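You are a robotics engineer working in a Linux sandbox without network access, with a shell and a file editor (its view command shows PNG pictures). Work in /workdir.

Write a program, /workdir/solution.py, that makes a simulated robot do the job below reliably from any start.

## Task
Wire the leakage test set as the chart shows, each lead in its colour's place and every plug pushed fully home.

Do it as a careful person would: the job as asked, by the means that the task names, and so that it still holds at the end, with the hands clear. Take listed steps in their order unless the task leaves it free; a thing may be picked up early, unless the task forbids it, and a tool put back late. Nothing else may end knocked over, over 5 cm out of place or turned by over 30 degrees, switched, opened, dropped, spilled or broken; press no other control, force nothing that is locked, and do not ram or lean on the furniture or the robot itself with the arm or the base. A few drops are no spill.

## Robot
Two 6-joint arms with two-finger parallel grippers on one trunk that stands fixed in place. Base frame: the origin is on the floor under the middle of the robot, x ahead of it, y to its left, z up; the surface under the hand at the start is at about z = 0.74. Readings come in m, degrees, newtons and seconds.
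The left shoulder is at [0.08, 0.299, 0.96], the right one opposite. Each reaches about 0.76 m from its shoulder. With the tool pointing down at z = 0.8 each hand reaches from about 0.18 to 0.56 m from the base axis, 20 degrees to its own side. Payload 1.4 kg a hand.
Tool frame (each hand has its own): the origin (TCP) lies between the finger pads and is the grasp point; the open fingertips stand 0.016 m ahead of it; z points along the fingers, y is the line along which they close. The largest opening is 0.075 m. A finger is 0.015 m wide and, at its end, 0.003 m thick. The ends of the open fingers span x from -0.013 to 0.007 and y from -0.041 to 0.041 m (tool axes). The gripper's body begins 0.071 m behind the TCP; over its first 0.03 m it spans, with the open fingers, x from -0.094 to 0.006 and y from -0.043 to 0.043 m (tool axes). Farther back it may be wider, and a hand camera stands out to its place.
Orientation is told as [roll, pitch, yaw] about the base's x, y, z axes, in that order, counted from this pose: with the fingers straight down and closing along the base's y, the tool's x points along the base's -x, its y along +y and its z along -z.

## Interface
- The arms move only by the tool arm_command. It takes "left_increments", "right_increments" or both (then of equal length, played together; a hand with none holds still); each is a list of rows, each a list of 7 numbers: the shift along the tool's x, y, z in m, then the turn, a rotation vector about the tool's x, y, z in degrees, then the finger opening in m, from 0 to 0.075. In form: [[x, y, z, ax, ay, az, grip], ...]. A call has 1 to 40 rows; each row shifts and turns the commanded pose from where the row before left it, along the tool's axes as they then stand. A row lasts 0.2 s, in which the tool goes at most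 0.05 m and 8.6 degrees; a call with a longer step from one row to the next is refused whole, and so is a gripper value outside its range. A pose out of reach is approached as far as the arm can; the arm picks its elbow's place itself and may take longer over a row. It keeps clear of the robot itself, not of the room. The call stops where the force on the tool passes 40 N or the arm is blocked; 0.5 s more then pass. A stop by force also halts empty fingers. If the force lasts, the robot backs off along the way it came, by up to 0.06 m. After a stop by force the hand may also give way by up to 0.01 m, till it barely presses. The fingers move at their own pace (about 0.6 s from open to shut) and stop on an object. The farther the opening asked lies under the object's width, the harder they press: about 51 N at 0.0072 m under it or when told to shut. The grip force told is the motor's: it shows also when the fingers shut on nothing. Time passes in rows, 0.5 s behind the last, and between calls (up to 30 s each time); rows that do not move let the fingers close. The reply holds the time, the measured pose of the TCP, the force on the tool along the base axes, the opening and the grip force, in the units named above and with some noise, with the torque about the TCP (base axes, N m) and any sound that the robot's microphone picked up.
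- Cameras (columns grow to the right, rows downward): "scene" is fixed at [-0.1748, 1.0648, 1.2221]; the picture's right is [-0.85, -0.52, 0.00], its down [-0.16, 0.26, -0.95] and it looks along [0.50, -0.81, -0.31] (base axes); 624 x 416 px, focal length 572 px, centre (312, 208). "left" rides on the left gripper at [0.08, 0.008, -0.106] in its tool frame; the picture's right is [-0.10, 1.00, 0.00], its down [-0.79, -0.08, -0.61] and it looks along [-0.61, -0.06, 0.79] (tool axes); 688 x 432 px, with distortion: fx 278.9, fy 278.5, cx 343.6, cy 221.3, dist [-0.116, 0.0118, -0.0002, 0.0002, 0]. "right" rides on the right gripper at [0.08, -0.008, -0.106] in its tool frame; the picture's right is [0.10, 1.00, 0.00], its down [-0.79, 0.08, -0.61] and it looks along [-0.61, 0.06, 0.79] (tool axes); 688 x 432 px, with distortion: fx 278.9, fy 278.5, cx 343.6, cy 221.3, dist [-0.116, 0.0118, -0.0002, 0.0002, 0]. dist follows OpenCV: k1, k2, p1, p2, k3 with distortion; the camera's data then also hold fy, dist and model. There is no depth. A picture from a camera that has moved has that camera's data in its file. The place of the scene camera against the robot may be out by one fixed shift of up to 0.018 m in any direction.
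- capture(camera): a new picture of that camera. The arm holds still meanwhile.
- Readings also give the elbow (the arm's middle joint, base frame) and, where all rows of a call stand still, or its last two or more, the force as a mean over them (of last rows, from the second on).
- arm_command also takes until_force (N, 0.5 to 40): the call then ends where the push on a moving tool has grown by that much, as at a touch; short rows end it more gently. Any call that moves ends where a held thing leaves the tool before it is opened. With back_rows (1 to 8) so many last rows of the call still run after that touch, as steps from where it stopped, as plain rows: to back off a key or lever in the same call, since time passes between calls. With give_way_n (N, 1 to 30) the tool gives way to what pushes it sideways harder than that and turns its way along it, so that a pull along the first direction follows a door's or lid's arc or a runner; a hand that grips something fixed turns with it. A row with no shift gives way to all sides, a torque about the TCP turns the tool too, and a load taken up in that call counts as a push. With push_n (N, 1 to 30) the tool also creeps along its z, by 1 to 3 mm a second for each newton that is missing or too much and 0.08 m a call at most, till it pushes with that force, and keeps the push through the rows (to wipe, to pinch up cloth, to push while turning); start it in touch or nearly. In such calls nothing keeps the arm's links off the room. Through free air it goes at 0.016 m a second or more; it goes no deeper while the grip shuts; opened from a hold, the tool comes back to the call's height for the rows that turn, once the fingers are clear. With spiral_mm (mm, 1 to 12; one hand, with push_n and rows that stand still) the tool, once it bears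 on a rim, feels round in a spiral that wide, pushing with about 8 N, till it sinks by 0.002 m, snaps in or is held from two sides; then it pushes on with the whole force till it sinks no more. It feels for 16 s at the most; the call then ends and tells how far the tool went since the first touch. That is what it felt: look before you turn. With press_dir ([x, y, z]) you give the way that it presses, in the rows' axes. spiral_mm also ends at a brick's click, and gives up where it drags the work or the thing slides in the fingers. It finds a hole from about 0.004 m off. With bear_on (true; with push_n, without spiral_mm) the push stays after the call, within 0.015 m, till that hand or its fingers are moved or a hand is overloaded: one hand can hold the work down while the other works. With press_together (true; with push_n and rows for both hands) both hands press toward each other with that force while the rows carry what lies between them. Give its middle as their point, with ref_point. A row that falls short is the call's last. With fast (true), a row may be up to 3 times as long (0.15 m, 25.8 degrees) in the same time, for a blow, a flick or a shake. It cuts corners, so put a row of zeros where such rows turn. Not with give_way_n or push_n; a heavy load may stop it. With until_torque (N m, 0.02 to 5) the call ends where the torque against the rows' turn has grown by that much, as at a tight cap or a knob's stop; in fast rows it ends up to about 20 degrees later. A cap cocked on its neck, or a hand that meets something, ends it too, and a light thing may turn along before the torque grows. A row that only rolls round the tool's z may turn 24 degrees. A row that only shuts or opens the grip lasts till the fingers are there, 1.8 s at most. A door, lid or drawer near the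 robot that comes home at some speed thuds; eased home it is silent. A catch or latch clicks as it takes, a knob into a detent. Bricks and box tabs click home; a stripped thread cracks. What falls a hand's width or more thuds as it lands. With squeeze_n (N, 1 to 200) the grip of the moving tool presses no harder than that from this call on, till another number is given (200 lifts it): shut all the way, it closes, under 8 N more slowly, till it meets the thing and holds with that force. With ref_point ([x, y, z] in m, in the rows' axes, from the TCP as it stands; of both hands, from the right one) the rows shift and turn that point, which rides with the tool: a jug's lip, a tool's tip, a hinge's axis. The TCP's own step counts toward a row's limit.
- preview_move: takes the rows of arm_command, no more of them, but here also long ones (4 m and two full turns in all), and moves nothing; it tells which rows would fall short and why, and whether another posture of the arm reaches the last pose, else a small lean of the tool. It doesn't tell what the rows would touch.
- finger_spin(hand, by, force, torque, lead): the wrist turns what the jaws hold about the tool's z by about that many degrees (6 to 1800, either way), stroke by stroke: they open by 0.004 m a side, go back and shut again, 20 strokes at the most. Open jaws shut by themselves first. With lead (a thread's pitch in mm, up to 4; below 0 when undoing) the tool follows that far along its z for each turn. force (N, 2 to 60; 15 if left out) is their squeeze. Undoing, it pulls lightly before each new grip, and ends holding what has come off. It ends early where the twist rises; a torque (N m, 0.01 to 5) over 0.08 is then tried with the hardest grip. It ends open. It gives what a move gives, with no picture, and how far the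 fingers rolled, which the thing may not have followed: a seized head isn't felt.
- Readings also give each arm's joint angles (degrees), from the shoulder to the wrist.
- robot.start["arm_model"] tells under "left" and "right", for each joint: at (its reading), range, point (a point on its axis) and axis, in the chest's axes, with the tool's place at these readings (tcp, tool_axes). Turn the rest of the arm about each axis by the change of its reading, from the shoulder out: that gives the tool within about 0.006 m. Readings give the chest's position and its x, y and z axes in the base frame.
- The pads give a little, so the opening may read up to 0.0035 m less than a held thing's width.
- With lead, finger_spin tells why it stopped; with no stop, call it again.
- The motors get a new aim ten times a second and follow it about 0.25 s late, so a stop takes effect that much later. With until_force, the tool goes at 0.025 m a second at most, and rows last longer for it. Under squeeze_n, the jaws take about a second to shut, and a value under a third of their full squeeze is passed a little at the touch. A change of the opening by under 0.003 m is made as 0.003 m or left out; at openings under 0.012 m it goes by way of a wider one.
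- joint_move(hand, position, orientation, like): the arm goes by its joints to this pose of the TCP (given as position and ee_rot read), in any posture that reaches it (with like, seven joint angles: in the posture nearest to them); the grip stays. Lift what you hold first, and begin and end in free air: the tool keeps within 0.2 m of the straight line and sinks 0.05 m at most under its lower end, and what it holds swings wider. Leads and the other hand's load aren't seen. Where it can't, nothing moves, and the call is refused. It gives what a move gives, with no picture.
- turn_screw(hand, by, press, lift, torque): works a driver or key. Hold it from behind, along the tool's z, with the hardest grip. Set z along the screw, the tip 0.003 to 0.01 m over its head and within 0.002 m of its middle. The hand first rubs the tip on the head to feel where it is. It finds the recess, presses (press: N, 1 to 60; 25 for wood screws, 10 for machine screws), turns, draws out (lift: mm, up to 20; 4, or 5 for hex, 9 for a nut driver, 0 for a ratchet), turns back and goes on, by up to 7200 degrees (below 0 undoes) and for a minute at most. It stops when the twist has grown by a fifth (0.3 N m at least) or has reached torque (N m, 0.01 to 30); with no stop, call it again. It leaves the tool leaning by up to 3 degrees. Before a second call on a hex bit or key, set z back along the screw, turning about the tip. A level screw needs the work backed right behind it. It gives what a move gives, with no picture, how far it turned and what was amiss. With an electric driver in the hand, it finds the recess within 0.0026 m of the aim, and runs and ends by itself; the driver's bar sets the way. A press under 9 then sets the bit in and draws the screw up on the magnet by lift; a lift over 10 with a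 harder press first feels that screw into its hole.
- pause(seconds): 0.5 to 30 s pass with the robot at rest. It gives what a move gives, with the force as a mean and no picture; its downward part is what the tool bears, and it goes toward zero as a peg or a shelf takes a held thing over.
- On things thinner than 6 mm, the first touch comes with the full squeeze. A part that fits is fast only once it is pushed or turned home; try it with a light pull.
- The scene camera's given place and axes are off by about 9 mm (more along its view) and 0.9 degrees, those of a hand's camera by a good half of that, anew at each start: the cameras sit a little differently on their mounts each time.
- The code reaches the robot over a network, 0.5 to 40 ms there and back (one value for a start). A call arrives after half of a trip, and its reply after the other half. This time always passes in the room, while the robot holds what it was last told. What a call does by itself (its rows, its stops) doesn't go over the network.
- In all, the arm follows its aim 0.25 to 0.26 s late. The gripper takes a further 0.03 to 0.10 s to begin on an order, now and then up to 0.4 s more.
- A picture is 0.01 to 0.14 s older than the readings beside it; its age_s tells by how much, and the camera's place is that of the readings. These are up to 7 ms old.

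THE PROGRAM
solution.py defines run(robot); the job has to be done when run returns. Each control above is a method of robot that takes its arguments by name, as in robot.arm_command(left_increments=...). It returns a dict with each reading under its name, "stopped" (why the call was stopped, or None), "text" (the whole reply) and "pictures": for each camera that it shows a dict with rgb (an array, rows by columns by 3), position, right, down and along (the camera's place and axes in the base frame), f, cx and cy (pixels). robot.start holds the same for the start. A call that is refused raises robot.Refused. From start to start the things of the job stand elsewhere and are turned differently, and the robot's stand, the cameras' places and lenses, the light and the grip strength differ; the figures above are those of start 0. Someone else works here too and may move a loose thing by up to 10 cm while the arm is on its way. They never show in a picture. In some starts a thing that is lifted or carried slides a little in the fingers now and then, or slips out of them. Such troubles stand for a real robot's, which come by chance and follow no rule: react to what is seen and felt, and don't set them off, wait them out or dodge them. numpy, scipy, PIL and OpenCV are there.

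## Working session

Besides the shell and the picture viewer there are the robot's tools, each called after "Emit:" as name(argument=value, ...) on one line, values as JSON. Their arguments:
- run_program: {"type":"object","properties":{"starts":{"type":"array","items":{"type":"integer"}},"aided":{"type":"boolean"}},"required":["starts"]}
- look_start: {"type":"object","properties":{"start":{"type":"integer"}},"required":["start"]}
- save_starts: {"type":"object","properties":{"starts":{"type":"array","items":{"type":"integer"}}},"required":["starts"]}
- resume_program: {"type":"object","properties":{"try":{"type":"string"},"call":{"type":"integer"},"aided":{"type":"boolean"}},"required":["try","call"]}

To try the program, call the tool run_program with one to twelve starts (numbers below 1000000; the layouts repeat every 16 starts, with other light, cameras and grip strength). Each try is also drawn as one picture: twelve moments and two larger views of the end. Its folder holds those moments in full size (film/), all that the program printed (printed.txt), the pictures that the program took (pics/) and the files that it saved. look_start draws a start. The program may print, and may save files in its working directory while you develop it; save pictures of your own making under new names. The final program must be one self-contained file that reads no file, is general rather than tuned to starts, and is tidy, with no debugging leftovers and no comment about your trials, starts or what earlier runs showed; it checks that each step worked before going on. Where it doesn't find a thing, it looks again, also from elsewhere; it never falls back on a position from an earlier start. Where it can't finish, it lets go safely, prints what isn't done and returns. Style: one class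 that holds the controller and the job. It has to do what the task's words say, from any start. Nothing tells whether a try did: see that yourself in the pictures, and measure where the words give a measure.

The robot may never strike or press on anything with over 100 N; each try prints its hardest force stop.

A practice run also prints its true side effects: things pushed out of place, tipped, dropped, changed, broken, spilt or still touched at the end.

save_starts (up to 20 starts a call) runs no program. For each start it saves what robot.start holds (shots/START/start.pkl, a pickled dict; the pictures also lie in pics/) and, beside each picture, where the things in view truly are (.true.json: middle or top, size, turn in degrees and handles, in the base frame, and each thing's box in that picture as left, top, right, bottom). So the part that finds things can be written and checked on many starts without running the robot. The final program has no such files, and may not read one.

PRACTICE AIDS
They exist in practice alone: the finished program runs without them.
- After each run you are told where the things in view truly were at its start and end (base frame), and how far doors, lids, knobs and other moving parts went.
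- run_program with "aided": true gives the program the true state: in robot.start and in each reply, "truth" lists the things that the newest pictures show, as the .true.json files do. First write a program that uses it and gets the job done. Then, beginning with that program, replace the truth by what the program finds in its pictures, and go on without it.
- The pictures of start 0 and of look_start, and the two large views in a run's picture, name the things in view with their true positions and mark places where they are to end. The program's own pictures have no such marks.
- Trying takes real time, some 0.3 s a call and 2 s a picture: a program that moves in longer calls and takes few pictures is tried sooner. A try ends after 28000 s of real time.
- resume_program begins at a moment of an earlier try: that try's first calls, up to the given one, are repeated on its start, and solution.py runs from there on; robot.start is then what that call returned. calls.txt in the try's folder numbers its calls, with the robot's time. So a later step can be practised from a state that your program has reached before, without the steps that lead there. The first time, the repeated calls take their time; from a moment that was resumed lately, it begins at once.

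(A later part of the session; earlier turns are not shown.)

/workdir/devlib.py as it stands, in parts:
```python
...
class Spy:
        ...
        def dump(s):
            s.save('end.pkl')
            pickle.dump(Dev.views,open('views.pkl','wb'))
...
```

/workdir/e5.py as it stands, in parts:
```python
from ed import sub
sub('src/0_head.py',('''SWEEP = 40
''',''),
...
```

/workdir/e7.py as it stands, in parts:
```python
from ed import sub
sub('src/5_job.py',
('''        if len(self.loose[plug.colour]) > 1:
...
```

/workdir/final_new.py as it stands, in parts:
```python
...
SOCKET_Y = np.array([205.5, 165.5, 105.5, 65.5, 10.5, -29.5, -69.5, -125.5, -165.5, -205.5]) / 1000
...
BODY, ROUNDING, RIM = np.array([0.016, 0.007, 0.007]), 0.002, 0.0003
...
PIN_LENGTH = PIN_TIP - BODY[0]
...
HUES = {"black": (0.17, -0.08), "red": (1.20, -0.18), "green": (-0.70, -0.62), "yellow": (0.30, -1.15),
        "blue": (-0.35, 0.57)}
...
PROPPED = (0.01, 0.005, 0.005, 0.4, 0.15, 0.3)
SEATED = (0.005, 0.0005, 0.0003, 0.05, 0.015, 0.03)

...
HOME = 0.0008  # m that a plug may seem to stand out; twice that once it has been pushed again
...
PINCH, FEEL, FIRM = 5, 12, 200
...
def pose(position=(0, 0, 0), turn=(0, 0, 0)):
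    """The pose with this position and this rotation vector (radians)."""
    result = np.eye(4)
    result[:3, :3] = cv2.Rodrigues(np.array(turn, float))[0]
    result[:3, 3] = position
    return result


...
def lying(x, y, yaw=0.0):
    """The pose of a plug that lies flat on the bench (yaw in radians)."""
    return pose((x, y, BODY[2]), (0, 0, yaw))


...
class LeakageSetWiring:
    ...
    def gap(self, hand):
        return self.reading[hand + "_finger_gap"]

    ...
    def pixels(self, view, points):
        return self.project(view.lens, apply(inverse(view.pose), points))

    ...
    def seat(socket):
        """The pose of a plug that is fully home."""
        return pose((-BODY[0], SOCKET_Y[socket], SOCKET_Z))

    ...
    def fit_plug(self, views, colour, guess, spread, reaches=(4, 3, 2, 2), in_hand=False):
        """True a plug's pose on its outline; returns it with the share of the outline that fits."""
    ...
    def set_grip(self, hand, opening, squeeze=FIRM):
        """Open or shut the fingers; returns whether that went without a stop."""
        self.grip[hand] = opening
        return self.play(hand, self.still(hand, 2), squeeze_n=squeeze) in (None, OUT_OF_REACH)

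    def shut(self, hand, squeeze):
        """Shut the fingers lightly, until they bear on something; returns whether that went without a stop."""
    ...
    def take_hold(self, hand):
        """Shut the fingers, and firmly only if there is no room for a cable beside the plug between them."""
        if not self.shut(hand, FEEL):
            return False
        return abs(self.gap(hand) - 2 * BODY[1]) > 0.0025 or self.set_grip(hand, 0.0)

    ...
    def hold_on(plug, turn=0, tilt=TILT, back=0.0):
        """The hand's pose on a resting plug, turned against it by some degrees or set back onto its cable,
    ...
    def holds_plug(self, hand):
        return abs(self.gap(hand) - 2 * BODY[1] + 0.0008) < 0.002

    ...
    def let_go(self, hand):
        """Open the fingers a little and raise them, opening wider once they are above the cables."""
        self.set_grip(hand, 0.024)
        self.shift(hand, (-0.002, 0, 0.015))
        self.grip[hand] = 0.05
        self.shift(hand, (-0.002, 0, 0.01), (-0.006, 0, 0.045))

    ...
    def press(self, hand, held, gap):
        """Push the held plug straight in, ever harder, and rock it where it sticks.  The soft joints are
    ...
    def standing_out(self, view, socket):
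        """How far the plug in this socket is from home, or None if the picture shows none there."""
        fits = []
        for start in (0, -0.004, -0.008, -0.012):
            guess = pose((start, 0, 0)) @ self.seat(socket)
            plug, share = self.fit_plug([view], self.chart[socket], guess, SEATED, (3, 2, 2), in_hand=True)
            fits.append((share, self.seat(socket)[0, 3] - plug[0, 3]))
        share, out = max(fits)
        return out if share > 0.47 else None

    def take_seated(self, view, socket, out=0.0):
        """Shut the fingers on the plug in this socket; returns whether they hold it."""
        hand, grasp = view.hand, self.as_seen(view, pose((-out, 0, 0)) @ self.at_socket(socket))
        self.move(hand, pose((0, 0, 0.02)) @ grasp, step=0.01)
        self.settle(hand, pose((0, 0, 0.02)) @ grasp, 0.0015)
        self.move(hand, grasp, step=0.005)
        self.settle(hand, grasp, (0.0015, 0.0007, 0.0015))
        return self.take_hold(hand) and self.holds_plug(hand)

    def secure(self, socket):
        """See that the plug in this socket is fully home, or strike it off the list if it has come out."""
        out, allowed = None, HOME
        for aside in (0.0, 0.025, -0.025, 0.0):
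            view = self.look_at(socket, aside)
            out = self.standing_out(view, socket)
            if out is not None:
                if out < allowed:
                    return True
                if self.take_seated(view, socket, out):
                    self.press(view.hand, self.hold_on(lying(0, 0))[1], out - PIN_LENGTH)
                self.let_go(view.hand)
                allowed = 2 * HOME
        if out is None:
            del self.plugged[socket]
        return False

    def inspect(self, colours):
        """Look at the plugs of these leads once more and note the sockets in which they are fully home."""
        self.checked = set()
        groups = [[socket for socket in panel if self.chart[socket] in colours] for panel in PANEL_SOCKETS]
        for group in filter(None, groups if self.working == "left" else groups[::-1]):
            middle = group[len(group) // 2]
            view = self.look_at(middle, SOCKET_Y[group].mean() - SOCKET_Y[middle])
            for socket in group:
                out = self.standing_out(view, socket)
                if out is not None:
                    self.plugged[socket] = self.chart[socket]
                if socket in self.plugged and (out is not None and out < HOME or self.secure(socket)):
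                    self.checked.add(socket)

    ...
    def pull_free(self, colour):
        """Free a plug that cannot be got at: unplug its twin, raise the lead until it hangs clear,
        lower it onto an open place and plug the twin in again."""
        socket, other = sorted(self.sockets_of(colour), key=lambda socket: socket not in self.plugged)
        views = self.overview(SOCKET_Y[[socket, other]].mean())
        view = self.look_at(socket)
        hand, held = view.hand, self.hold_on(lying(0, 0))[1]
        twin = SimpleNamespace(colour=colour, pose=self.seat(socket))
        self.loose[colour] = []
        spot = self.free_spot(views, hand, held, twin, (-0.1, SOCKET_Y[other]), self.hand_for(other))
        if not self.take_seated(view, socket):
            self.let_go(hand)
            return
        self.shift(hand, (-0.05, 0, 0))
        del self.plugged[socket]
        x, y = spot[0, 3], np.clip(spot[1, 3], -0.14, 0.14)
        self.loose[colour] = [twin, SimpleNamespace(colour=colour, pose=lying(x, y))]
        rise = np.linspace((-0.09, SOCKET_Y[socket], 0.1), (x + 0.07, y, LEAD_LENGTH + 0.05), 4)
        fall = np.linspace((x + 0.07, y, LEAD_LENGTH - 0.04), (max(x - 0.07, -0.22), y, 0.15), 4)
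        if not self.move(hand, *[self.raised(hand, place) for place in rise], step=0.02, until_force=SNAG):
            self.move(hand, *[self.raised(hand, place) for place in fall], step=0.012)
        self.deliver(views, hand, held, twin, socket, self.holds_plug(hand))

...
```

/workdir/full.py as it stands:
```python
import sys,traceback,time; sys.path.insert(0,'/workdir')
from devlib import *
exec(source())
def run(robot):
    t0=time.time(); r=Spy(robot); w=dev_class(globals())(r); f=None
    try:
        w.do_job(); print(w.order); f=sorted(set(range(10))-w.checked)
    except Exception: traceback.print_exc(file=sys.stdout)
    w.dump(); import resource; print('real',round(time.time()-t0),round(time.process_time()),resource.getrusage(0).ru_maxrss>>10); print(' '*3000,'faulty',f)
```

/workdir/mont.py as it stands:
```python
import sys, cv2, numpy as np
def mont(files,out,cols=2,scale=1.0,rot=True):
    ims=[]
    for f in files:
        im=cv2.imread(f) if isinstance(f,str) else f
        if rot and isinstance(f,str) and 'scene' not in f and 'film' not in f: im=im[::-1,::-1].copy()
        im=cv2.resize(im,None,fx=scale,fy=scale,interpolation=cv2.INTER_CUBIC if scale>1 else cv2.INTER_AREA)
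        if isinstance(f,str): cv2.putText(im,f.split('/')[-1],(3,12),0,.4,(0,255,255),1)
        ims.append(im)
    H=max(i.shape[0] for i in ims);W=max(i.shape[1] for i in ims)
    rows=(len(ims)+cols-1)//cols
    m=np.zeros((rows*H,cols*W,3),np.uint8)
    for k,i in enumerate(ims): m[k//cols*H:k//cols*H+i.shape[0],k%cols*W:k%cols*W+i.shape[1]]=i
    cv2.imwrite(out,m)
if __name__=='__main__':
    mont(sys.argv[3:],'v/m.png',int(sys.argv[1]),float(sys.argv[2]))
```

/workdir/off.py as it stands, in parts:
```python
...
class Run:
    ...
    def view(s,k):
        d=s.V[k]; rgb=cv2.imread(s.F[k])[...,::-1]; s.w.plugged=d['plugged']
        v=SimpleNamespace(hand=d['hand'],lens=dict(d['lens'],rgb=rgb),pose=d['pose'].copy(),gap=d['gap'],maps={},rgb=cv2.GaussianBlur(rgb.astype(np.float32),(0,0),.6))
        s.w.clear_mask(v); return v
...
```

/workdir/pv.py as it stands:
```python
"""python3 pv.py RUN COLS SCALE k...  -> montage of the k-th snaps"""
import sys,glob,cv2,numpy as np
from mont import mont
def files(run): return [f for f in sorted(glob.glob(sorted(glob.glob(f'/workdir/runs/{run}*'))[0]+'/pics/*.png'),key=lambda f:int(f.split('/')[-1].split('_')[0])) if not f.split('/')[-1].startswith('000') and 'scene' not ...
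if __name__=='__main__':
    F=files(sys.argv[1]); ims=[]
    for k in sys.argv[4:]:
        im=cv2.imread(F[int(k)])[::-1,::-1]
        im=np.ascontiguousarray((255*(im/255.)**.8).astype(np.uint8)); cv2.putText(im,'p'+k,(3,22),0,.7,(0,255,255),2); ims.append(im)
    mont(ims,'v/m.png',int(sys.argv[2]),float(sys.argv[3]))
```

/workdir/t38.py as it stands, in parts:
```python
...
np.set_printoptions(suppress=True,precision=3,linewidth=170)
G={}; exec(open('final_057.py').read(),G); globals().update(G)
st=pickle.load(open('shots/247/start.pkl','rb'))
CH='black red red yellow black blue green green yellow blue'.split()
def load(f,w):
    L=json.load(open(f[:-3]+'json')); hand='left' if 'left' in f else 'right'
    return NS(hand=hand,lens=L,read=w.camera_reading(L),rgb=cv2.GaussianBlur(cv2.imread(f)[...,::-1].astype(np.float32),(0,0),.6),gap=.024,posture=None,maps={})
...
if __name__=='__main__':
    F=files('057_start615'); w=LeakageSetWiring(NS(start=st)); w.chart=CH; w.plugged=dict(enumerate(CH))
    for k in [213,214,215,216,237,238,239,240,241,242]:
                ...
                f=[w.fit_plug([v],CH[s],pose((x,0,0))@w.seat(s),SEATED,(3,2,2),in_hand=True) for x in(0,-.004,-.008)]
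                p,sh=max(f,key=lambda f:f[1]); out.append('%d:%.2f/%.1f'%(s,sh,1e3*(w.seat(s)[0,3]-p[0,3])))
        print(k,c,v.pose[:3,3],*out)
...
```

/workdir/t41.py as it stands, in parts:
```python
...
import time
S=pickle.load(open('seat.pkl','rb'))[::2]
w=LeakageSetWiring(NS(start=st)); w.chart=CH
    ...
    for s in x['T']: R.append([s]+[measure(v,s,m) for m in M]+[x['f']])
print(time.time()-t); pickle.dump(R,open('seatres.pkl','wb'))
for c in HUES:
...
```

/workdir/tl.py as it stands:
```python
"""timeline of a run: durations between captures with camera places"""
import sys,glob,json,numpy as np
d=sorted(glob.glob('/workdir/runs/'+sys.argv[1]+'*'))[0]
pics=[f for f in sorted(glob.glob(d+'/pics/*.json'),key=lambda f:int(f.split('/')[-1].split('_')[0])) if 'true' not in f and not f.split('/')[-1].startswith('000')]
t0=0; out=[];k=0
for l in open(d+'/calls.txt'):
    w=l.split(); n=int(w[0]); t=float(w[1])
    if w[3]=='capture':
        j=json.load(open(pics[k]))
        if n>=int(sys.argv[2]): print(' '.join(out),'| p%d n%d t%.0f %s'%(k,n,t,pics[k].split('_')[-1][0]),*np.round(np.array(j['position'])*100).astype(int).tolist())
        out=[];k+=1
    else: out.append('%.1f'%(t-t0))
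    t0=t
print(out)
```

```bash
cd /workdir; export OMP_NUM_THREADS=1; cp -r src src_057; python3 - <<'E'
def rep(f,a,b):
    s=open(f).read(); assert s.count(a)==1,(f,a); open(f,'w').write(s.replace(a,b))
J='src/5_job.py'
rep('src/0_head.py','SEATED = (0.005, 0.0005, 0.0003, 0.05, 0.015, 0.03)','SEATED = (0.005, 0.0004, 0.0004, 0.3, 0.02, 0.03)')
rep(J,'''        """How far the plug in this socket is from home, or None if the picture shows none there."""
        fits = []
        for start in (0, -0.004, -0.008, -0.012):
            guess = pose((start, 0, 0)) @ self.seat(socket)
            plug, share = self.fit_plug([view], self.chart[socket], guess, SEATED, (3, 2, 2), in_hand=True)
            fits.append((share, self.seat(socket)[0, 3] - plug[0, 3]))
        print("   out", socket, np.round(fits, 4).tolist())
        share, out = max(fits)
        return out if share > 0.47 else None
''','''        """How far the plug in this socket is from home, or None if the picture shows none there.
        Its cable may have rolled it about its pin."""
        fits = []
        for start, roll in itertools.product((0, -0.003, -0.007, -0.011), (0, 0.5, -0.5)):
            guess = self.seat(socket) @ pose((start, 0, 0), (roll, 0, 0))
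            plug, share = self.fit_plug([view], self.chart[socket], guess, SEATED, (3, 2, 2), in_hand=True)
            out = self.seat(socket)[0, 3] - plug[0, 3]
            fits.append((share - 0.06 * abs(roll) + 100 * min(0, out + HOME), out))
        print("   out", socket, np.round([max(fits)], 4).tolist())
        share, out = max(fits)
        return out if share > 0.47 else None
''')
rep(J,'''        """Shut the fingers on the plug in this socket; returns whether they hold it."""''','''        """Shut the fingers on the plug in this socket, by its sides or its edges; returns whether they hold it."""''')
rep(J,'''        return self.take_hold(hand) and self.holds_plug(hand)

    def secure(self, socket):
        """See that the plug in this socket is fully home, or strike it off the list if it has come out."""
        out, allowed = None, HOME
''','''        return self.shut(hand, FEEL) and 1.6 < self.gap(hand) / BODY[1] < 2.8 and self.set_grip(hand, 0.0)

    def secure(self, socket, in_doubt=False):
        """See that the plug in this socket is fully home, or strike it off the list if it has come out.
        One that is in doubt is pushed again however it looks."""
        out, allowed = None, -np.inf if in_doubt else HOME
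''')
rep(J,'''                if self.take_seated(view, socket, out):
                    self.press(view.hand, self.hold_on(lying(0, 0))[1], out - PIN_LENGTH)
                self.let_go(view.hand)
                allowed = 2 * HOME
''','''                allowed = HOME
                if self.take_seated(view, socket, max(0, out)):
                    self.press(view.hand, self.hold_on(lying(0, 0))[1], max(0, out) - PIN_LENGTH)
                    allowed = 2 * HOME
                self.let_go(view.hand)
''')
rep(J,'''                if socket in self.plugged and (out is not None and out < HOME or self.secure(socket)):''','''                if socket in self.plugged and (out is not None and out < HOME or self.secure(socket, out is not None)):''')
rep(J,'''        if not self.take_seated(view, socket):
''','''        if not self.take_seated(view, socket) or not self.holds_plug(hand):
''')
E
python3 build.py final_new.py; cat > t42.py <<'E'
from t38 import *
import time
src=open('final_new.py').read().replace("        return out if share > 0.47 else None","        return share,out*1e3")
G2={}; exec(src,G2); G1={}; exec(open('final_057.py').read().replace("        return out if share > 0.47 else None","        return share,out*1e3"),G1)
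S=pickle.load(open('seat.pkl','rb'))
W=[g['LeakageSetWiring'](NS(start=st)) for g in (G1,G2)]
for w in W: w.chart=CH; w.plugged=dict(enumerate(CH))
for k,f,p in pickle.load(open('neg.pkl','rb')):
    v=load(f,w); v.pose=p; w.bench_colour['left']=np.median(v.rgb[:60].reshape(-1,3),0)
    print(k,*['%d: %.2f %.1f |'%(s,*w.standing_out(v,s)) for s in(0,1,2)])
R=[];E=[]
for x in S:
    v=load(x['f'],w); v.pose=x['pose']
    for w in W: w.bench_colour=x['bc']; w.plugged=x['plugged']; w.fingertips[v.hand]=x['tips']
    for s in x['T']: R.append((s,w.standing_out(v,s),x['f']))
    for s in range(10):
        if s not in x['plugged'] and abs(SOCKET_Y[s]-v.pose[1,3])<.075 and not any(abs(t['centre'][2]-.78)<.01 and abs(t['centre'][1]-x['org'][1]-SOCKET_Y[s])<.01 for t in x['T'].values()): E.append((s,[w.standing_out(v,s) for w in W],x['f']))
pickle.dump((R,E),open('seatres.pkl','wb'))
for c in HUES:
    A=np.array([r[1] for r in R if CH[r[0]]==c]); print(c,len(A),'share',np.percentile(A[:,0],[0,10,50]).round(2),'out',np.percentile(A[:,1],[0,10,50,90,98,100]).round(1))
    B=np.array([r[1] for r in E if CH[r[0]]==c]).reshape(-1,2,2)
    if len(B): print('   empty',len(B),'old',np.sort(B[:,0,0])[-4:].round(2),'new',np.sort(B[:,1,0])[-4:].round(2))
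E
python3 t42.py
```

```text
213 0: 0.83 2.3 | 1: 0.88 1.9 | 2: 0.92 -1.0 |
214 0: 0.78 2.1 | 1: 0.92 1.8 | 2: 0.92 -0.5 |
215 0: 0.78 2.0 | 1: 0.94 1.8 | 2: 0.89 -1.0 |
216 0: 0.90 2.6 | 1: 1.00 2.4 | 2: 0.96 -0.1 |
237 0: 0.64 1.5 | 1: 0.88 1.9 | 2: 0.91 -0.8 |
238 0: 0.66 1.4 | 1: 0.95 1.6 | 2: 0.90 -0.3 |
239 0: 0.92 1.5 | 1: 0.97 2.2 | 2: 0.97 0.3 |
black 208 share [0.49 0.6  0.81] out [-2.4 -0.9 -0.3  0.1  0.6  9. ]
   empty 6 old [0.28 0.28 0.29 0.32] new [0.29 0.31 0.32 0.34]
red 175 share [0.69 0.73 0.96] out [-1.  -0.5 -0.2  0.3  0.5  0.7]
   empty 44 old [0. 0. 0. 0.] new [0. 0. 0. 0.]
green 136 share [0.71 0.74 0.91] out [-0.6 -0.3 -0.   0.2  0.4  0.5]
   empty 16 old [0. 0. 0. 0.] new [0. 0. 0. 0.]
yellow 100 share [0.73 0.77 0.96] out [-0.4 -0.3 -0.   0.3  0.6  0.6]
   empty 115 old [0. 0. 0. 0.] new [0. 0. 0. 0.]
blue 63 share [0.74 0.75 0.95] out [-0.6 -0.3 -0.   0.3  0.4  0.5]
   empty 129 old [0. 0. 0. 0.] new [0. 0. 0. 0.]
```

```bash
cd /workdir; export OMP_NUM_THREADS=1; cat > t43.py <<'E'
from t38 import *
R,E=pickle.load(open('seatres.pkl','rb')); S={x['f']:x for x in pickle.load(open('seat.pkl','rb'))}
G2={}; exec(open('final_new.py').read().replace("        return out if share > 0.47 else None","        return fits"),G2); w=G2['LeakageSetWiring'](NS(start=st)); w.chart=CH
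ims=[]
for s,(sh,o),f in R:
    if o>.7 or sh<.53:
        x=S[f]; v=load(f,w); v.pose=x['pose']; w.bench_colour=x['bc']; w.plugged=x['plugged']; w.fingertips[v.hand]=x['tips']
        print(s,round(sh,2),round(o,1),f,' '.join('%.2f/%.1f'%(a,b*1e3) for a,b in w.standing_out(v,s)))
        u,t=w.pixels(v,w.seat(s)[:3,3]).astype(int); im=cv2.imread(f)[t-50:t+50,u-50:u+50][::-1,::-1]; ims.append(cv2.resize((255*(im/255.)**.7).astype(np.uint8),None,fx=3,fy=3,interpolation=cv2.INTER_CUBIC))
from mont import mont; mont(ims,'v/m.png',4,1)
E
python3 t43.py
```

```text
0 0.49 -1.2 /workdir/runs/040_start317/pics/245_left.png 0.44/-1.5 0.38/-2.8 0.38/-2.5 0.49/-1.2 0.44/0.7 0.43/0.4 0.39/9.1 0.46/6.1 0.27/8.8 0.42/11.0 0.41/11.5 0.22/9.1
4 0.52 -0.9 /workdir/runs/040_start317/pics/649_right.png 0.51/-1.3 0.41/-3.1 0.41/-2.6 0.52/-0.9 0.41/-0.1 0.46/-0.2 0.41/5.4 0.33/3.1 0.33/5.0 0.38/7.1 0.21/12.6 0.19/9.5
4 0.55 1.5 /workdir/runs/040_start396/pics/460_right.png 0.43/-1.9 0.39/-3.3 0.36/-2.9 0.47/0.1 0.55/1.5 0.47/-0.4 0.37/6.7 0.37/5.6 0.40/4.8 0.38/7.7 0.37/5.6 0.23/9.6
0 0.65 9.0 /workdir/runs/045_start532/pics/249_left.png 0.62/-2.1 0.39/-3.0 0.41/-2.5 0.57/3.6 0.56/0.8 0.29/-0.0 0.61/8.2 0.52/7.9 0.44/7.7 0.65/9.0 0.53/8.4 0.44/11.8
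4 0.75 0.7 /workdir/runs/045_start532/pics/685_left.png 0.74/0.6 0.30/-2.7 0.36/-3.0 0.75/0.7 0.71/0.7 0.41/2.5 0.56/5.4 0.55/10.2 0.22/7.4 0.59/10.6 0.58/10.6 0.29/9.4
4 0.53 -1.1 /workdir/runs/045_start532/pics/762_right.png 0.53/-1.1 0.36/-2.6 0.32/-3.3 0.51/-0.7 0.44/1.1 0.38/-0.0 0.38/5.7 0.36/7.7 0.26/6.5 0.35/9.3 0.29/10.7 0.20/8.4
```

View /workdir/v/m.png

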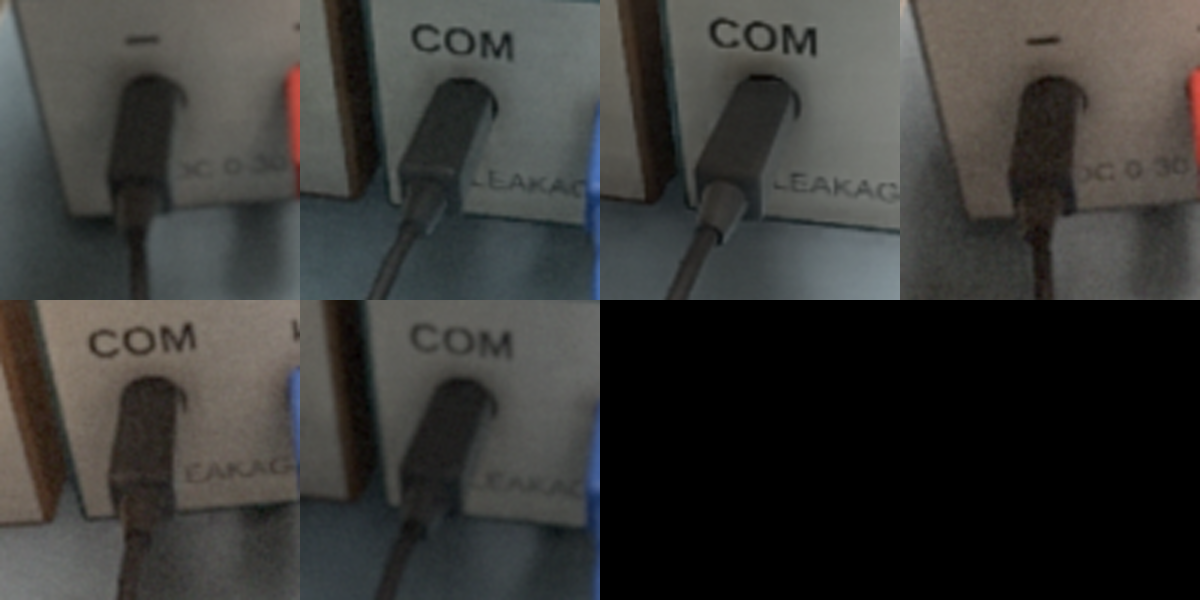

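```bash
cd /workdir; export OMP_NUM_THREADS=1; python3 - <<'E'
def rep(f,a,b):
    s=open(f).read(); assert s.count(a)==1,(f,a); open(f,'w').write(s.replace(a,b))
J='src/5_job.py'
rep(J,'''            fits.append((share - 0.06 * abs(roll) + 100 * min(0, out + HOME), out))
        print("   out", socket, np.round([max(fits)], 4).tolist())
        share, out = max(fits)
        return out if share > 0.47 else None
''','''            fits.append((share - 0.06 * abs(roll) - max(-100 * (out + HOME), 0, 10 * out), share, out))
        _, share, out = max(fits)
        print("   out", socket, np.round([[share, out]], 4).tolist())
        return out if share > 0.47 else None
''')
E
python3 build.py final_new.py; python3 t42.py; python3 chk.py final_new.py
```

```text
213 0: 0.86 2.3 | 1: 0.91 1.9 | 2: 0.93 -1.0 |
214 0: 0.81 2.1 | 1: 0.95 1.8 | 2: 0.92 -0.5 |
215 0: 0.78 2.0 | 1: 0.97 1.8 | 2: 0.90 -1.0 |
216 0: 0.90 2.6 | 1: 1.00 2.4 | 2: 0.96 -0.1 |
237 0: 0.64 1.5 | 1: 0.91 1.8 | 2: 0.92 -0.8 |
238 0: 0.69 1.4 | 1: 0.95 1.6 | 2: 0.90 -0.3 |
239 0: 0.92 1.5 | 1: 0.97 2.1 | 2: 0.97 0.2 |
black 208 share [0.53 0.62 0.82] out [-2.4 -0.9 -0.3  0.1  0.4  1.5]
   empty 6 old [0.28 0.28 0.29 0.32] new [0.29 0.31 0.32 0.34]
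red 175 share [0.69 0.73 0.96] out [-1.  -0.5 -0.2  0.2  0.5  0.6]
   empty 44 old [0. 0. 0. 0.] new [0. 0. 0. 0.]
green 136 share [0.71 0.75 0.91] out [-0.6 -0.3 -0.   0.2  0.4  0.4]
   empty 16 old [0. 0. 0. 0.] new [0. 0. 0. 0.]
yellow 100 share [0.73 0.77 0.96] out [-0.4 -0.3 -0.   0.3  0.5  0.6]
   empty 115 old [0. 0. 0. 0.] new [0. 0. 0. 0.]
blue 63 share [0.74 0.75 0.95] out [-0.6 -0.3 -0.   0.2  0.4  0.5]
   empty 129 old [0. 0. 0. 0.] new [0. 0. 0. 0.]
missing attrs [] unused methods ['do_job']
unused globals ['run']
long lines 0 total 1613
```

```bash
cd /workdir; export OMP_NUM_THREADS=1; head -5 runs/057_start608/calls.txt; python3 tl.py 057_start608 50 | cut -c1-150
```

```text
1 1.8 s arm_command
2 2.7 s arm_command
3 5.2 s arm_command
4 5.2 s capture
5 7.7 s arm_command
1.8 | p22 n50 t83 l 32 28 100
2.8 | p23 n52 t86 l 28 31 100
1.8 | p24 n54 t87 l 35 38 100
5.3 | p25 n56 t93 l 37 22 90
1.7 | p26 n58 t94 l 35 28 87
2.3 1.7 0.9 1.2 1.5 1.5 0.9 | p27 n66 t104 l 35 28 82
6.3 1.1 1.1 1.6 5.0 | p28 n72 t120 l 25 10 100
1.8 | p29 n74 t121 l 32 17 100
4.7 | p30 n76 t126 l 27 9 90
1.4 | p31 n78 t127 l 27 15 87
2.4 1.8 1.1 1.7 1.7 0.9 | p32 n85 t137 l 27 15 82
1.9 1.1 1.1 1.6 3.4 | p33 n91 t146 l 22 19 100
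1.7 | p34 n93 t148 l 30 27 100
5.8 | p35 n95 t154 l 25 21 90
1.5 | p36 n97 t155 l 26 27 87
2.2 1.0 0.9 1.7 1.1 1.6 0.9 1.5 0.9 | p37 n107 t167 l 26 27 81
2.7 | p38 n109 t170 l 25 27 85
7.1 | p39 n111 t177 l 35 34 85
1.2 1.0 0.9 0.9 0.9 1.0 | p40 n118 t183 l 36 34 85
1.0 | p41 n120 t184 l 36 34 85
1.4 1.5 1.5 1.6 1.3 1.5 1.5 1.5 1.4 1.3 2.5 1.1 1.1 1.6 1.3 | p42 n136 t206 l 38 34 91
3.1 | p43 n138 t209 l 22 17 100
1.8 | p44 n140 t211 l 29 24 100
6.8 | p45 n142 t218 l 27 29 90
1.4 | p46 n144 t219 l 32 32 87
2.4 1.8 0.9 1.5 1.5 0.9 1.6 0.9 | p47 n153 t230 l 32 32 82
2.6 | p48 n155 t233 l 31 33 86
7.5 | p49 n157 t240 l 35 14 85
1.2 0.9 | p50 n160 t243 l 36 14 85
1.4 1.5 1.6 1.5 1.3 1.5 1.5 1.5 2.6 1.1 1.1 1.5 1.4 | p51 n174 t262 l 38 14 91
2.7 | p52 n176 t265 l 37 34 91
2.7 | p53 n178 t268 l 38 14 91
2.2 | p54 n180 t270 l 25 23 100
1.8 | p55 n182 t272 l 32 30 100
2.7 | p56 n184 t274 l 27 30 100
1.8 | p57 n186 t276 l 34 37 100
4.8 | p58 n188 t281 l 28 25 91
1.5 | p59 n190 t282 l 28 31 88
2.5 0.9 0.9 1.7 0.9 1.2 1.5 0.9 0.9 0.9 1.0 0.9 0.9 1.0 1.7 0.9 | p60 n207 t301 l 28 31 81
3.8 1.1 1.1 1.5 4.9 | p61 n213 t314 l 27 -1 99
1.7 | p62 n215 t315 l 34 6 100
5.1 | p63 n217 t320 l 30 7 90
1.5 | p64 n219 t322 l 33 12 87
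2.2 0.9 0.9 1.7 1.2 1.5 1.7 0.9 | p65 n228 t333 l 33 12 82
2.6 | p66 n230 t336 l 32 12 85
20.5 | p67 n232 t356 l 35 30 85
1.2 0.9 0.9 | p68 n236 t359 l 37 30 85
1.0 0.9 | p69 n239 t361 l 37 30 85
1.0 | p70 n241 t362 l 37 30 85
1.0 1.0 | p71 n244 t364 l 37 30 85
1.0 0.9 | p72 n247 t366 l 37 30 85
1.4 1.5 1.5 1.5 1.6 1.5 1.3 2.3 1.1 1.2 1.5 1.3 | p73 n260 t384 l 38 30 91
3.2 | p74 n262 t387 l 25 -3 100
1.8 | p75 n264 t389 l 32 4 100
6.4 | p76 n266 t395 l 34 12 90
1.5 | p77 n268 t397 l 39 13 87
2.4 0.9 1.0 1.7 0.9 1.1 1.6 0.9 1.5 0.9 | p78 n279 t410 l 39 13 82
2.7 | p79 n281 t412 l 39 14 85
18.6 | p80 n283 t431 l 35 24 85
1.2 0.9 0.9 0.9 0.9 1.0 | p81 n290 t437 l 36 24 85
1.0 0.9 | p82 n293 t439 l 37 24 85
1.0 0.9 | p83 n296 t440 l 36 23 85
1.0 0.9 | p84 n299 t442 l 37 23 85
1.0 | p85 n301 t444 l 37 23 85
1.4 1.5 1.5 1.3 1.4 1.3 1.3 1.3 2.3 1.1 1.2 1.5 1.3 | p86 n315 t462 l 38 23 91
1.9 | p87 n317 t464 l 38 32 91
1.9 | p88 n319 t466 l 37 23 91
2.1 | p89 n321 t468 l 38 14 91
2.5 | p90 n323 t470 l 25 -1 100
1.8 | p91 n325 t472 l 32 6 100
4.2 | p92 n327 t476 l 24 9 100
1.8 | p93 n329 t478 l 31 16 100
3.8 | p94 n331 t482 l 26 9 90
1.4 | p95 n333 t483 l 27 14 87
2.6 1.7 1.2 1.7 0.9 1.7 0.9 | p96 n341 t494 l 27 14 81
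2.5 | p97 n343 t497 l 26 15 85
18.0 | p98 n345 t515 l 35 -1 85
1.2 0.9 0.9 1.0 0.9 | p99 n351 t520 l 36 0 85
1.4 1.5 1.5 1.6 1.3 1.5 1.5 1.5 2.6 0.9 1.1 1.5 1.4 | p100 n365 t539 l 37 0 91
3.0 | p101 n367 t542 l 23 11 100
1.8 | p102 n369 t544 l 31 18 100
5.4 | p103 n371 t549 l 41 -1 90
1.4 | p104 n373 t550 l 37 2 87
2.5 0.9 0.9 2.1 1.0 1.5 1.1 1.5 1.7 0.9 | p105 n384 t565 l 36 1 82
2.6 | p106 n386 t567 l 36 0 86
15.4 | p107 n388 t583 l 35 5 85
1.2 1.0 0.9 0.9 0.9 0.9 | p108 n395 t588 l 36 5 85
1.3 1.6 1.5 1.5 1.3 1.5 1.6 1.5 1.3 2.3 1.1 1.2 1.5 1.3 | p109 n410 t609 l 37 5 91
3.1 | p110 n412 t612 l 38 32 91
1.9 | p111 n414 t614 l 38 23 91
2.2 | p112 n416 t616 l 38 10 91
2.1 | p113 n418 t618 l 37 -1 91
2.3 | p114 n420 t621 l 25 4 100
1.7 | p115 n422 t622 l 32 11 100
4.1 | p116 n424 t626 l 22 -11 101
1.8 | p117 n426 t628 l 29 -3 100
4.0 | p118 n428 t632 l 25 -9 91
1.5 | p119 n430 t634 l 26 -3 87
2.5 0.9 0.9 1.7 1.0 1.1 1.5 0.9 1.7 1.0 | p120 n441 t647 l 25 -3 82
2.5 | p121 n443 t650 l 24 -3 86
20.8 | p122 n445 t670 l 35 19 85
1.4 | p123 n447 t672 l 36 19 85
1.3 1.6 1.5 1.5 1.3 1.5 1.5 1.4 2.5 1.1 1.1 1.6 1.3 | p124 n461 t691 l 38 19 91
2.8 2.8 | p125 n464 t697 r 23 -13 101
1.7 | p126 n466 t698 r 30 -6 101
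5.8 4.7 | p127 n469 t709 l 31 2 90
1.4 | p128 n471 t710 l 36 4 87
2.2 1.7 1.1 1.7 1.0 1.9 0.9 | p129 n479 t721 l 36 3 82
2.6 | p130 n481 t723 l 35 4 86
10.5 | p131 n483 t734 l 35 -4 85
1.2 0.9 1.0 0.9 | p132 n488 t738 l 36 -4 85
1.4 1.5 1.5 1.6 1.3 1.3 1.5 2.3 1.1 1.2 1.5 1.3 | p133 n501 t755 l 37 -4 91
4.0 | p134 n503 t759 l 38 32 91
2.1 | p135 n505 t762 l 38 21 91
2.1 | p136 n507 t764 l 38 9 91
2.1 | p137 n509 t766 l 37 -2 91
3.2 | p138 n511 t769 l 24 31 100
1.7 | p139 n513 t771 l 31 38 100
4.8 | p140 n515 t776 l 27 26 90
1.6 | p141 n517 t777 l 26 31 87
2.2 0.9 0.9 1.8 0.9 1.1 1.5 1.0 5.7 0.9 | p142 n528 t794 l 26 31 82
0.9 1.1 1.2 1.5 1.9 | p143 n534 t801 l 27 31 100
1.8 | p144 n536 t802 l 34 38 100
5.6 | p145 n538 t808 l 20 -5 100
1.8 | p146 n540 t810 l 27 2 100
3.4 | p147 n542 t813 l 28 25 92
1.3 | p148 n544 t814 l 27 31 89
2.3 0.9 0.9 1.9 1.3 1.2 1.5 0.9 1.7 1.5 4.0 1.1 1.1 1.6 1.7 | p149 n560 t838 l 23 31 100
1.8 | p150 n562 t840 l 31 38 100
5.1 | p151 n564 t845 l 27 26 92
1.6 | p152 n566 t847 l 27 32 89
2.4 2.1 1.6 1.1 1.5 0.9 1.8 1.4 | p153 n575 t859 l 27 32 84
2.6 | p154 n577 t862 l 25 32 88
20.4 | p155 n579 t882 l 35 9 85
1.1 0.9 | p156 n582 t885 l 36 9 85
0.9 | p157 n584 t886 l 36 10 85
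1.4 1.5 1.3 1.5 1.3 1.6 1.5 2.5 1.1 1.1 1.6 1.3 | p158 n597 t903 l 37 10 91
3.0 | p159 n599 t906 l 28 33 100
1.7 | p160 n601 t908 l 35 40 100
5.6 | p161 n603 t914 l 20 -5 101
1.8 | p162 n605 t916 l 27 2 100
3.8 | p163 n607 t919 l 43 23 90
1.3 | p164 n609 t921 l 38 26 87
2.4 0.9 1.0 2.1 1.1 1.5 1.8 0.9 | p165 n618 t932 l 38 29 85
2.6 | p166 n620 t935 l 37 28 89
27.5 4.8 2.2 1.1 1.2 1.5 2.2 | p167 n628 t975 l 23 -11 99
1.7 | p168 n630 t977 l 30 -4 99
5.9 4.0 | p169 n633 t987 r 29 -2 90
1.6 | p170 n635 t989 r 33 2 87
2.3 0.9 0.9 1.5 0.9 1.2 1.5 1.7 0.9 | p171 n645 t1000 r 34 2 82
2.6 | p172 n647 t1003 r 33 3 86
14.7 | p173 n649 t1018 r 36 -8 85
1.2 0.9 0.9 1.0 | p174 n654 t1022 r 37 -8 85
1.0 0.9 | p175 n657 t1024 r 37 -8 85
1.4 1.5 1.5 1.5 1.3 1.4 1.5 1.3 2.5 1.6 1.1 1.5 1.4 | p176 n671 t1043 r 38 -8 91
1.6 | p177 n673 t1045 r 38 -4 91
3.7 4.3 | p178 n676 t1053 l 37 9 91
2.4 | p179 n678 t1055 l 38 21 91
2.0 | p180 n680 t1057 l 37 32 91
1.6 | p181 n682 t1059 l 38 30 91
1.8 1.5 1.7 0.9 1.4 1.5 1.5 1.5 1.3 1.4 1.3 1.5 1.3 1.3 1.5 1.4 1.3 1.5 1.5 1.6 1.3 2.7 1.6 1.3 1.3 2.7 1.1 1.2 1.5 1.5 | p182 n713 t1104 l 38 32 91
['2.5']
```

```bash
cd /workdir; cp final_new.py final_058.py; cp full.py solution.py
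```

```text
(no output)
```

Emit:
run_program(starts=[608,615,624,626,628,630,631,638,639,640,642,647], aided=true)

```text
start 608: the program ran to its end; ended at 1080 s after 708 calls; force stops 1, the hardest at 40 N; side effects: none; picture: runs/058_start608/film.png
truly, at the start (base frame, m): blue test lead middle [0.37, 0.304, 0.743]; blue banana plug middle [0.475, 0.361, 0.747], turned -72.0 degrees; blue banana plug middle [0.49, 0.317, 0.747], turned -72.0 degrees; black test lead middle [0.282, 0.244, 0.743]; black banana plug middle [0.404, 0.253, 0.747], turned -97.0 degrees; black banana plug middle [0.395, 0.205, 0.747], turned -97.0 degrees; green test lead middle [0.303, 0.134, 0.744]; green banana plug middle [0.42, 0.159, 0.747], turned -87.0 degrees; green banana plug middle [0.421, 0.113, 0.747], turned -94.0 degrees; red test lead middle [0.346, 0.092, 0.743]; red banana plug middle [0.456, 0.043, 0.747], turned -125.0 degrees; red banana plug middle [0.429, 0.006, 0.747], turned -123.0 degrees; yellow test lead middle [0.286, -0.046, 0.743]; yellow banana plug middle [0.406, -0.042, 0.747], turned -99.0 degrees; yellow banana plug middle [0.398, -0.088, 0.747], turned -99.0 degrees; dial panel middle [0.38, -0.388, 0.768], turned -90.0 degrees
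truly, at the end (base frame, m): blue test lead middle [0.453, 0.007, 0.791]; blue banana plug middle [0.532, 0.098, 0.78], turned -90.0 degrees; blue banana plug middle [0.532, -0.078, 0.78], turned 90.0 degrees; black test lead middle [0.424, 0.237, 0.759]; black banana plug middle [0.532, 0.333, 0.78], turned -90.0 degrees; black banana plug middle [0.532, 0.138, 0.78], turned -90.0 degrees; green test lead middle [0.418, 0.021, 0.758]; green banana plug middle [0.532, 0.058, 0.78], turned -90.0 degrees; green banana plug middle [0.532, 0.002, 0.78], turned -90.0 degrees; red test lead middle [0.417, 0.266, 0.76]; red banana plug middle [0.532, 0.293, 0.78], turned -90.0 degrees; red banana plug middle [0.532, 0.233, 0.78], turned -90.0 degrees; yellow test lead middle [0.429, 0.08, 0.763]; yellow banana plug middle [0.532, 0.193, 0.78], turned -90.0 degrees; yellow banana plug middle [0.532, -0.038, 0.78], turned -90.0 degrees; dial panel middle [0.38, -0.388, 0.768], turned -90.0 degrees
                                                                                                                                                                                                                                                                                                                                                                                                                                                                                                                                                                                                                                                                                                                                                                                                                                                                                                                                                                                                                                                                                                                                                                                                                                                                                                                                                                                                                                              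                                                                                                                                                                                                                                                                                                                                                                                                                                                                                                                                                                                                                                                                                                                                                                                                                                                                                                                                                                                                                                                                                                                                            faulty []

start 615: the program ran to its end; ended at 1122 s after 738 calls; force stops 0; side effects: none; picture: runs/058_start615/film.png
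truly, at the start (base frame, m): blue test lead middle [0.238, 0.28, 0.744]; blue banana plug middle [0.339, 0.351, 0.747], turned -68.0 degrees; blue banana plug middle [0.35, 0.308, 0.747], turned -62.0 degrees; black test lead middle [0.242, 0.255, 0.746]; black banana plug middle [0.364, 0.254, 0.747], turned -101.0 degrees; black banana plug middle [0.352, 0.21, 0.747], turned -101.0 degrees; green test lead middle [0.26, 0.119, 0.744]; green banana plug middle [0.376, 0.151, 0.747], turned -86.0 degrees; green banana plug middle [0.379, 0.105, 0.747], turned -86.0 degrees; red test lead middle [0.267, 0.06, 0.743]; red banana plug middle [0.387, 0.063, 0.747], turned -100.0 degrees; red banana plug middle [0.379, 0.017, 0.747], turned -100.0 degrees; yellow test lead middle [0.305, -0.07, 0.743]; yellow banana plug middle [0.422, -0.043, 0.747], turned -88.0 degrees; yellow banana plug middle [0.423, -0.089, 0.747], turned -88.0 degrees; green pointer knob middle [0.31, -0.16, 0.749], turned -75.0 degrees
truly, at the end (base frame, m): blue test lead middle [0.41, 0.059, 0.786]; blue banana plug middle [0.482, 0.098, 0.78], turned -72.0 degrees; blue banana plug middle [0.482, -0.078, 0.78], turned 91.0 degrees; black test lead middle [0.405, 0.195, 0.785]; black banana plug middle [0.482, 0.333, 0.78], turned -89.0 degrees; black banana plug middle [0.482, 0.138, 0.78], turned -90.0 degrees; green test lead middle [0.367, 0.026, 0.759]; green banana plug middle [0.482, 0.058, 0.78], turned -90.0 degrees; green banana plug middle [0.482, 0.002, 0.78], turned -90.0 degrees; red test lead middle [0.382, 0.315, 0.781]; red banana plug middle [0.482, 0.293, 0.78], turned -90.0 degrees; red banana plug middle [0.482, 0.233, 0.78], turned -90.0 degrees; yellow test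 lead middle [0.382, 0.065, 0.766]; yellow banana plug middle [0.482, 0.193, 0.78], turned -90.0 degrees; yellow banana plug middle [0.482, -0.038, 0.78], turned -90.0 degrees; dial panel middle [0.33, -0.388, 0.768], turned -90.0 degrees
                                                                                                                                                                                                                                                                                                                                                                                                                                                                                                                                                                                                                                                                                                                                                                                                                                                                                                                                                                                                                                                                                                                                                                                                                                                                                                                                                                                                                                                                                                                                                                                                                                                                                                                                                                                                                                                                                                                                                                                                                                                                                                                                                                                                                                                 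                                                                                                                                                                                                                                                                                                                                         faulty []

start 624: the program ran to its end; ended at 976 s after 610 calls; force stops 0; side effects: none; picture: runs/058_start624/film.png
truly, at the start (base frame, m): blue test lead middle [0.37, 0.304, 0.743]; blue banana plug middle [0.475, 0.361, 0.747], turned -72.0 degrees; blue banana plug middle [0.49, 0.317, 0.747], turned -72.0 degrees; black test lead middle [0.282, 0.244, 0.743]; black banana plug middle [0.404, 0.253, 0.747], turned -97.0 degrees; black banana plug middle [0.395, 0.205, 0.747], turned -97.0 degrees; green test lead middle [0.303, 0.134, 0.744]; green banana plug middle [0.42, 0.159, 0.747], turned -87.0 degrees; green banana plug middle [0.421, 0.113, 0.747], turned -94.0 degrees; red test lead middle [0.346, 0.092, 0.743]; red banana plug middle [0.456, 0.043, 0.747], turned -125.0 degrees; red banana plug middle [0.429, 0.006, 0.747], turned -123.0 degrees; yellow test lead middle [0.286, -0.046, 0.743]; yellow banana plug middle [0.406, -0.042, 0.747], turned -99.0 degrees; yellow banana plug middle [0.398, -0.088, 0.747], turned -99.0 degrees; dial panel middle [0.38, -0.388, 0.768], turned -90.0 degrees
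truly, at the end (base frame, m): blue test lead middle [0.448, 0.017, 0.771]; blue banana plug middle [0.532, -0.078, 0.78], turned -90.0 degrees; blue banana plug middle [0.532, 0.098, 0.78], turned -90.0 degrees; black test lead middle [0.424, 0.235, 0.758]; black banana plug middle [0.532, 0.333, 0.78], turned -90.0 degrees; black banana plug middle [0.532, 0.138, 0.78], turned -90.0 degrees; green test lead middle [0.418, 0.023, 0.757]; green banana plug middle [0.532, 0.058, 0.78], turned -90.0 degrees; green banana plug middle [0.532, 0.002, 0.78], turned -90.0 degrees; red test lead middle [0.417, 0.265, 0.76]; red banana plug middle [0.532, 0.293, 0.78], turned -90.0 degrees; red banana plug middle [0.532, 0.233, 0.78], turned -90.0 degrees; yellow test lead middle [0.429, 0.079, 0.763]; yellow banana plug middle [0.532, 0.193, 0.78], turned -90.0 degrees; yellow banana plug middle [0.532, -0.038, 0.78], turned -90.0 degrees; dial panel middle [0.38, -0.388, 0.768], turned -90.0 degrees
                                                                                                                                                                                                                                                                                                                                                                                                                                                                                                                                                                                                                                                                                                                                                                                                                                                                                                                                                                                                                                                                                                                                                                                                                                                                                                                                                                                                                                            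                                                                                                                                                                                                                                                                                                                                                                                                                                                                                                                                                                                                                                                                                                                                                                                                                                                                                                                                                                                                                                                                                                                                              faulty []

start 626: the program ran to its end; ended at 1216 s after 818 calls; force stops 0; side effects: none; picture: runs/058_start626/film.png
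truly, at the start (base frame, m): blue test lead middle [0.301, 0.216, 0.744]; blue banana plug middle [0.392, 0.296, 0.747], turned -58.0 degrees; blue banana plug middle [0.415, 0.256, 0.747], turned -58.0 degrees; black test lead middle [0.325, 0.231, 0.743]; black banana plug middle [0.439, 0.194, 0.747], turned -119.0 degrees; black banana plug middle [0.417, 0.153, 0.747], turned -120.0 degrees; green test lead middle [0.295, 0.106, 0.743]; green banana plug middle [0.415, 0.095, 0.747], turned -107.0 degrees; green banana plug middle [0.402, 0.051, 0.747], turned -107.0 degrees; red test lead middle [0.298, -0.024, 0.743]; red banana plug middle [0.417, -0.009, 0.747], turned -94.0 degrees; red banana plug middle [0.414, -0.055, 0.747], turned -94.0 degrees; yellow test lead middle [0.29, -0.142, 0.743]; yellow banana plug middle [0.395, -0.097, 0.747], turned -68.0 degrees; yellow banana plug middle [0.412, -0.14, 0.747], turned -68.0 degrees; dial panel middle [0.33, -0.438, 0.768], turned -90.0 degrees
truly, at the end (base frame, m): blue test lead middle [0.394, -0.007, 0.776]; blue banana plug middle [0.482, 0.048, 0.78], turned -90.0 degrees; blue banana plug middle [0.482, -0.127, 0.78], turned -84.0 degrees; black test lead middle [0.394, 0.146, 0.773]; black banana plug middle [0.482, 0.283, 0.78], turned -89.0 degrees; black banana plug middle [0.482, 0.088, 0.78], turned -90.0 degrees; green test lead middle [0.367, -0.026, 0.758]; green banana plug middle [0.482, 0.008, 0.78], turned -90.0 degrees; green banana plug middle [0.482, -0.048, 0.78], turned -90.0 degrees; red test lead middle [0.367, 0.204, 0.758]; red banana plug middle [0.482, 0.243, 0.78], turned -90.0 degrees; red banana plug middle [0.482, 0.183, 0.78], turned -90.0 degrees; yellow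 test lead middle [0.383, 0.015, 0.767]; yellow banana plug middle [0.482, 0.143, 0.78], turned -90.0 degrees; yellow banana plug middle [0.482, -0.088, 0.78], turned -90.0 degrees; dial panel middle [0.33, -0.438, 0.768], turned -90.0 degrees
                                                                                                                                                                                                                                                                                                                                                                                                                                                                                                                                                                                                                                                                                                                                                                                                                                                                                                                                                                                                                                                                                                                                                                                                                                                                                                                                                                                                                                                                                                                                                                                                                                                                                                                                                                                                                                                                                                                                                                                                                                                                                                                                                                                                                                            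                                                                                                                                                                                                                                                                                                                                              faulty []

start 628: the program ran to its end; ended at 1121 s after 731 calls; force stops 0; side effects: none; picture: runs/058_start628/film.png
truly, at the start (base frame, m): blue test lead middle [0.33, 0.189, 0.743]; blue banana plug middle [0.418, 0.27, 0.747], turned -58.0 degrees; blue banana plug middle [0.442, 0.23, 0.747], turned -58.0 degrees; black test lead middle [0.285, 0.097, 0.744]; black banana plug middle [0.391, 0.147, 0.747], turned -71.0 degrees; black banana plug middle [0.406, 0.106, 0.747], turned -84.0 degrees; green test lead middle [0.297, 0.074, 0.744]; green banana plug middle [0.42, 0.049, 0.747], turned -112.0 degrees; green banana plug middle [0.39, 0.009, 0.747], turned -108.0 degrees; red test lead middle [0.327, -0.027, 0.743]; red banana plug middle [0.445, -0.043, 0.747], turned -109.0 degrees; red banana plug middle [0.431, -0.087, 0.747], turned -109.0 degrees; yellow test lead middle [0.307, -0.122, 0.743]; yellow banana plug middle [0.421, -0.16, 0.747], turned -119.0 degrees; yellow banana plug middle [0.399, -0.2, 0.747], turned -119.0 degrees; green pointer knob middle [0.31, -0.26, 0.749], turned -75.0 degrees
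truly, at the end (base frame, m): blue test lead middle [0.392, -0.092, 0.768]; blue banana plug middle [0.482, -0.178, 0.78], turned -90.0 degrees; blue banana plug middle [0.482, -0.002, 0.78], turned -90.0 degrees; black test lead middle [0.378, 0.121, 0.757]; black banana plug middle [0.482, 0.233, 0.78], turned -90.0 degrees; black banana plug middle [0.482, 0.038, 0.78], turned -90.0 degrees; green test lead middle [0.369, -0.058, 0.757]; green banana plug middle [0.482, -0.042, 0.78], turned -90.0 degrees; green banana plug middle [0.482, -0.098, 0.78], turned -90.0 degrees; red test lead middle [0.367, 0.155, 0.759]; red banana plug middle [0.482, 0.193, 0.78], turned -90.0 degrees; red banana plug middle [0.482, 0.133, 0.78], turned -90.0 degrees; yellow test lead middle [0.379, -0.021, 0.762]; yellow banana plug middle [0.482, 0.093, 0.78], turned -90.0 degrees; yellow banana plug middle [0.482, -0.138, 0.78], turned -90.0 degrees; dial panel middle [0.33, -0.488, 0.768], turned -90.0 degrees
                                                                                                                                                                                                                                                                                                                                                                                                                                                                                                                                                                                                                                                                                                                                                                                                                                                                                                                                                                                                                                                                                                                                                                                                                                                                                                                                                                                                                                     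                                                                                                                                                                                                                                                                                                                                                                                                                                                                                                                                                                                                                                                                                                                                                                                                                                                                                                                                                                                                                                                                                                                                                     faulty []

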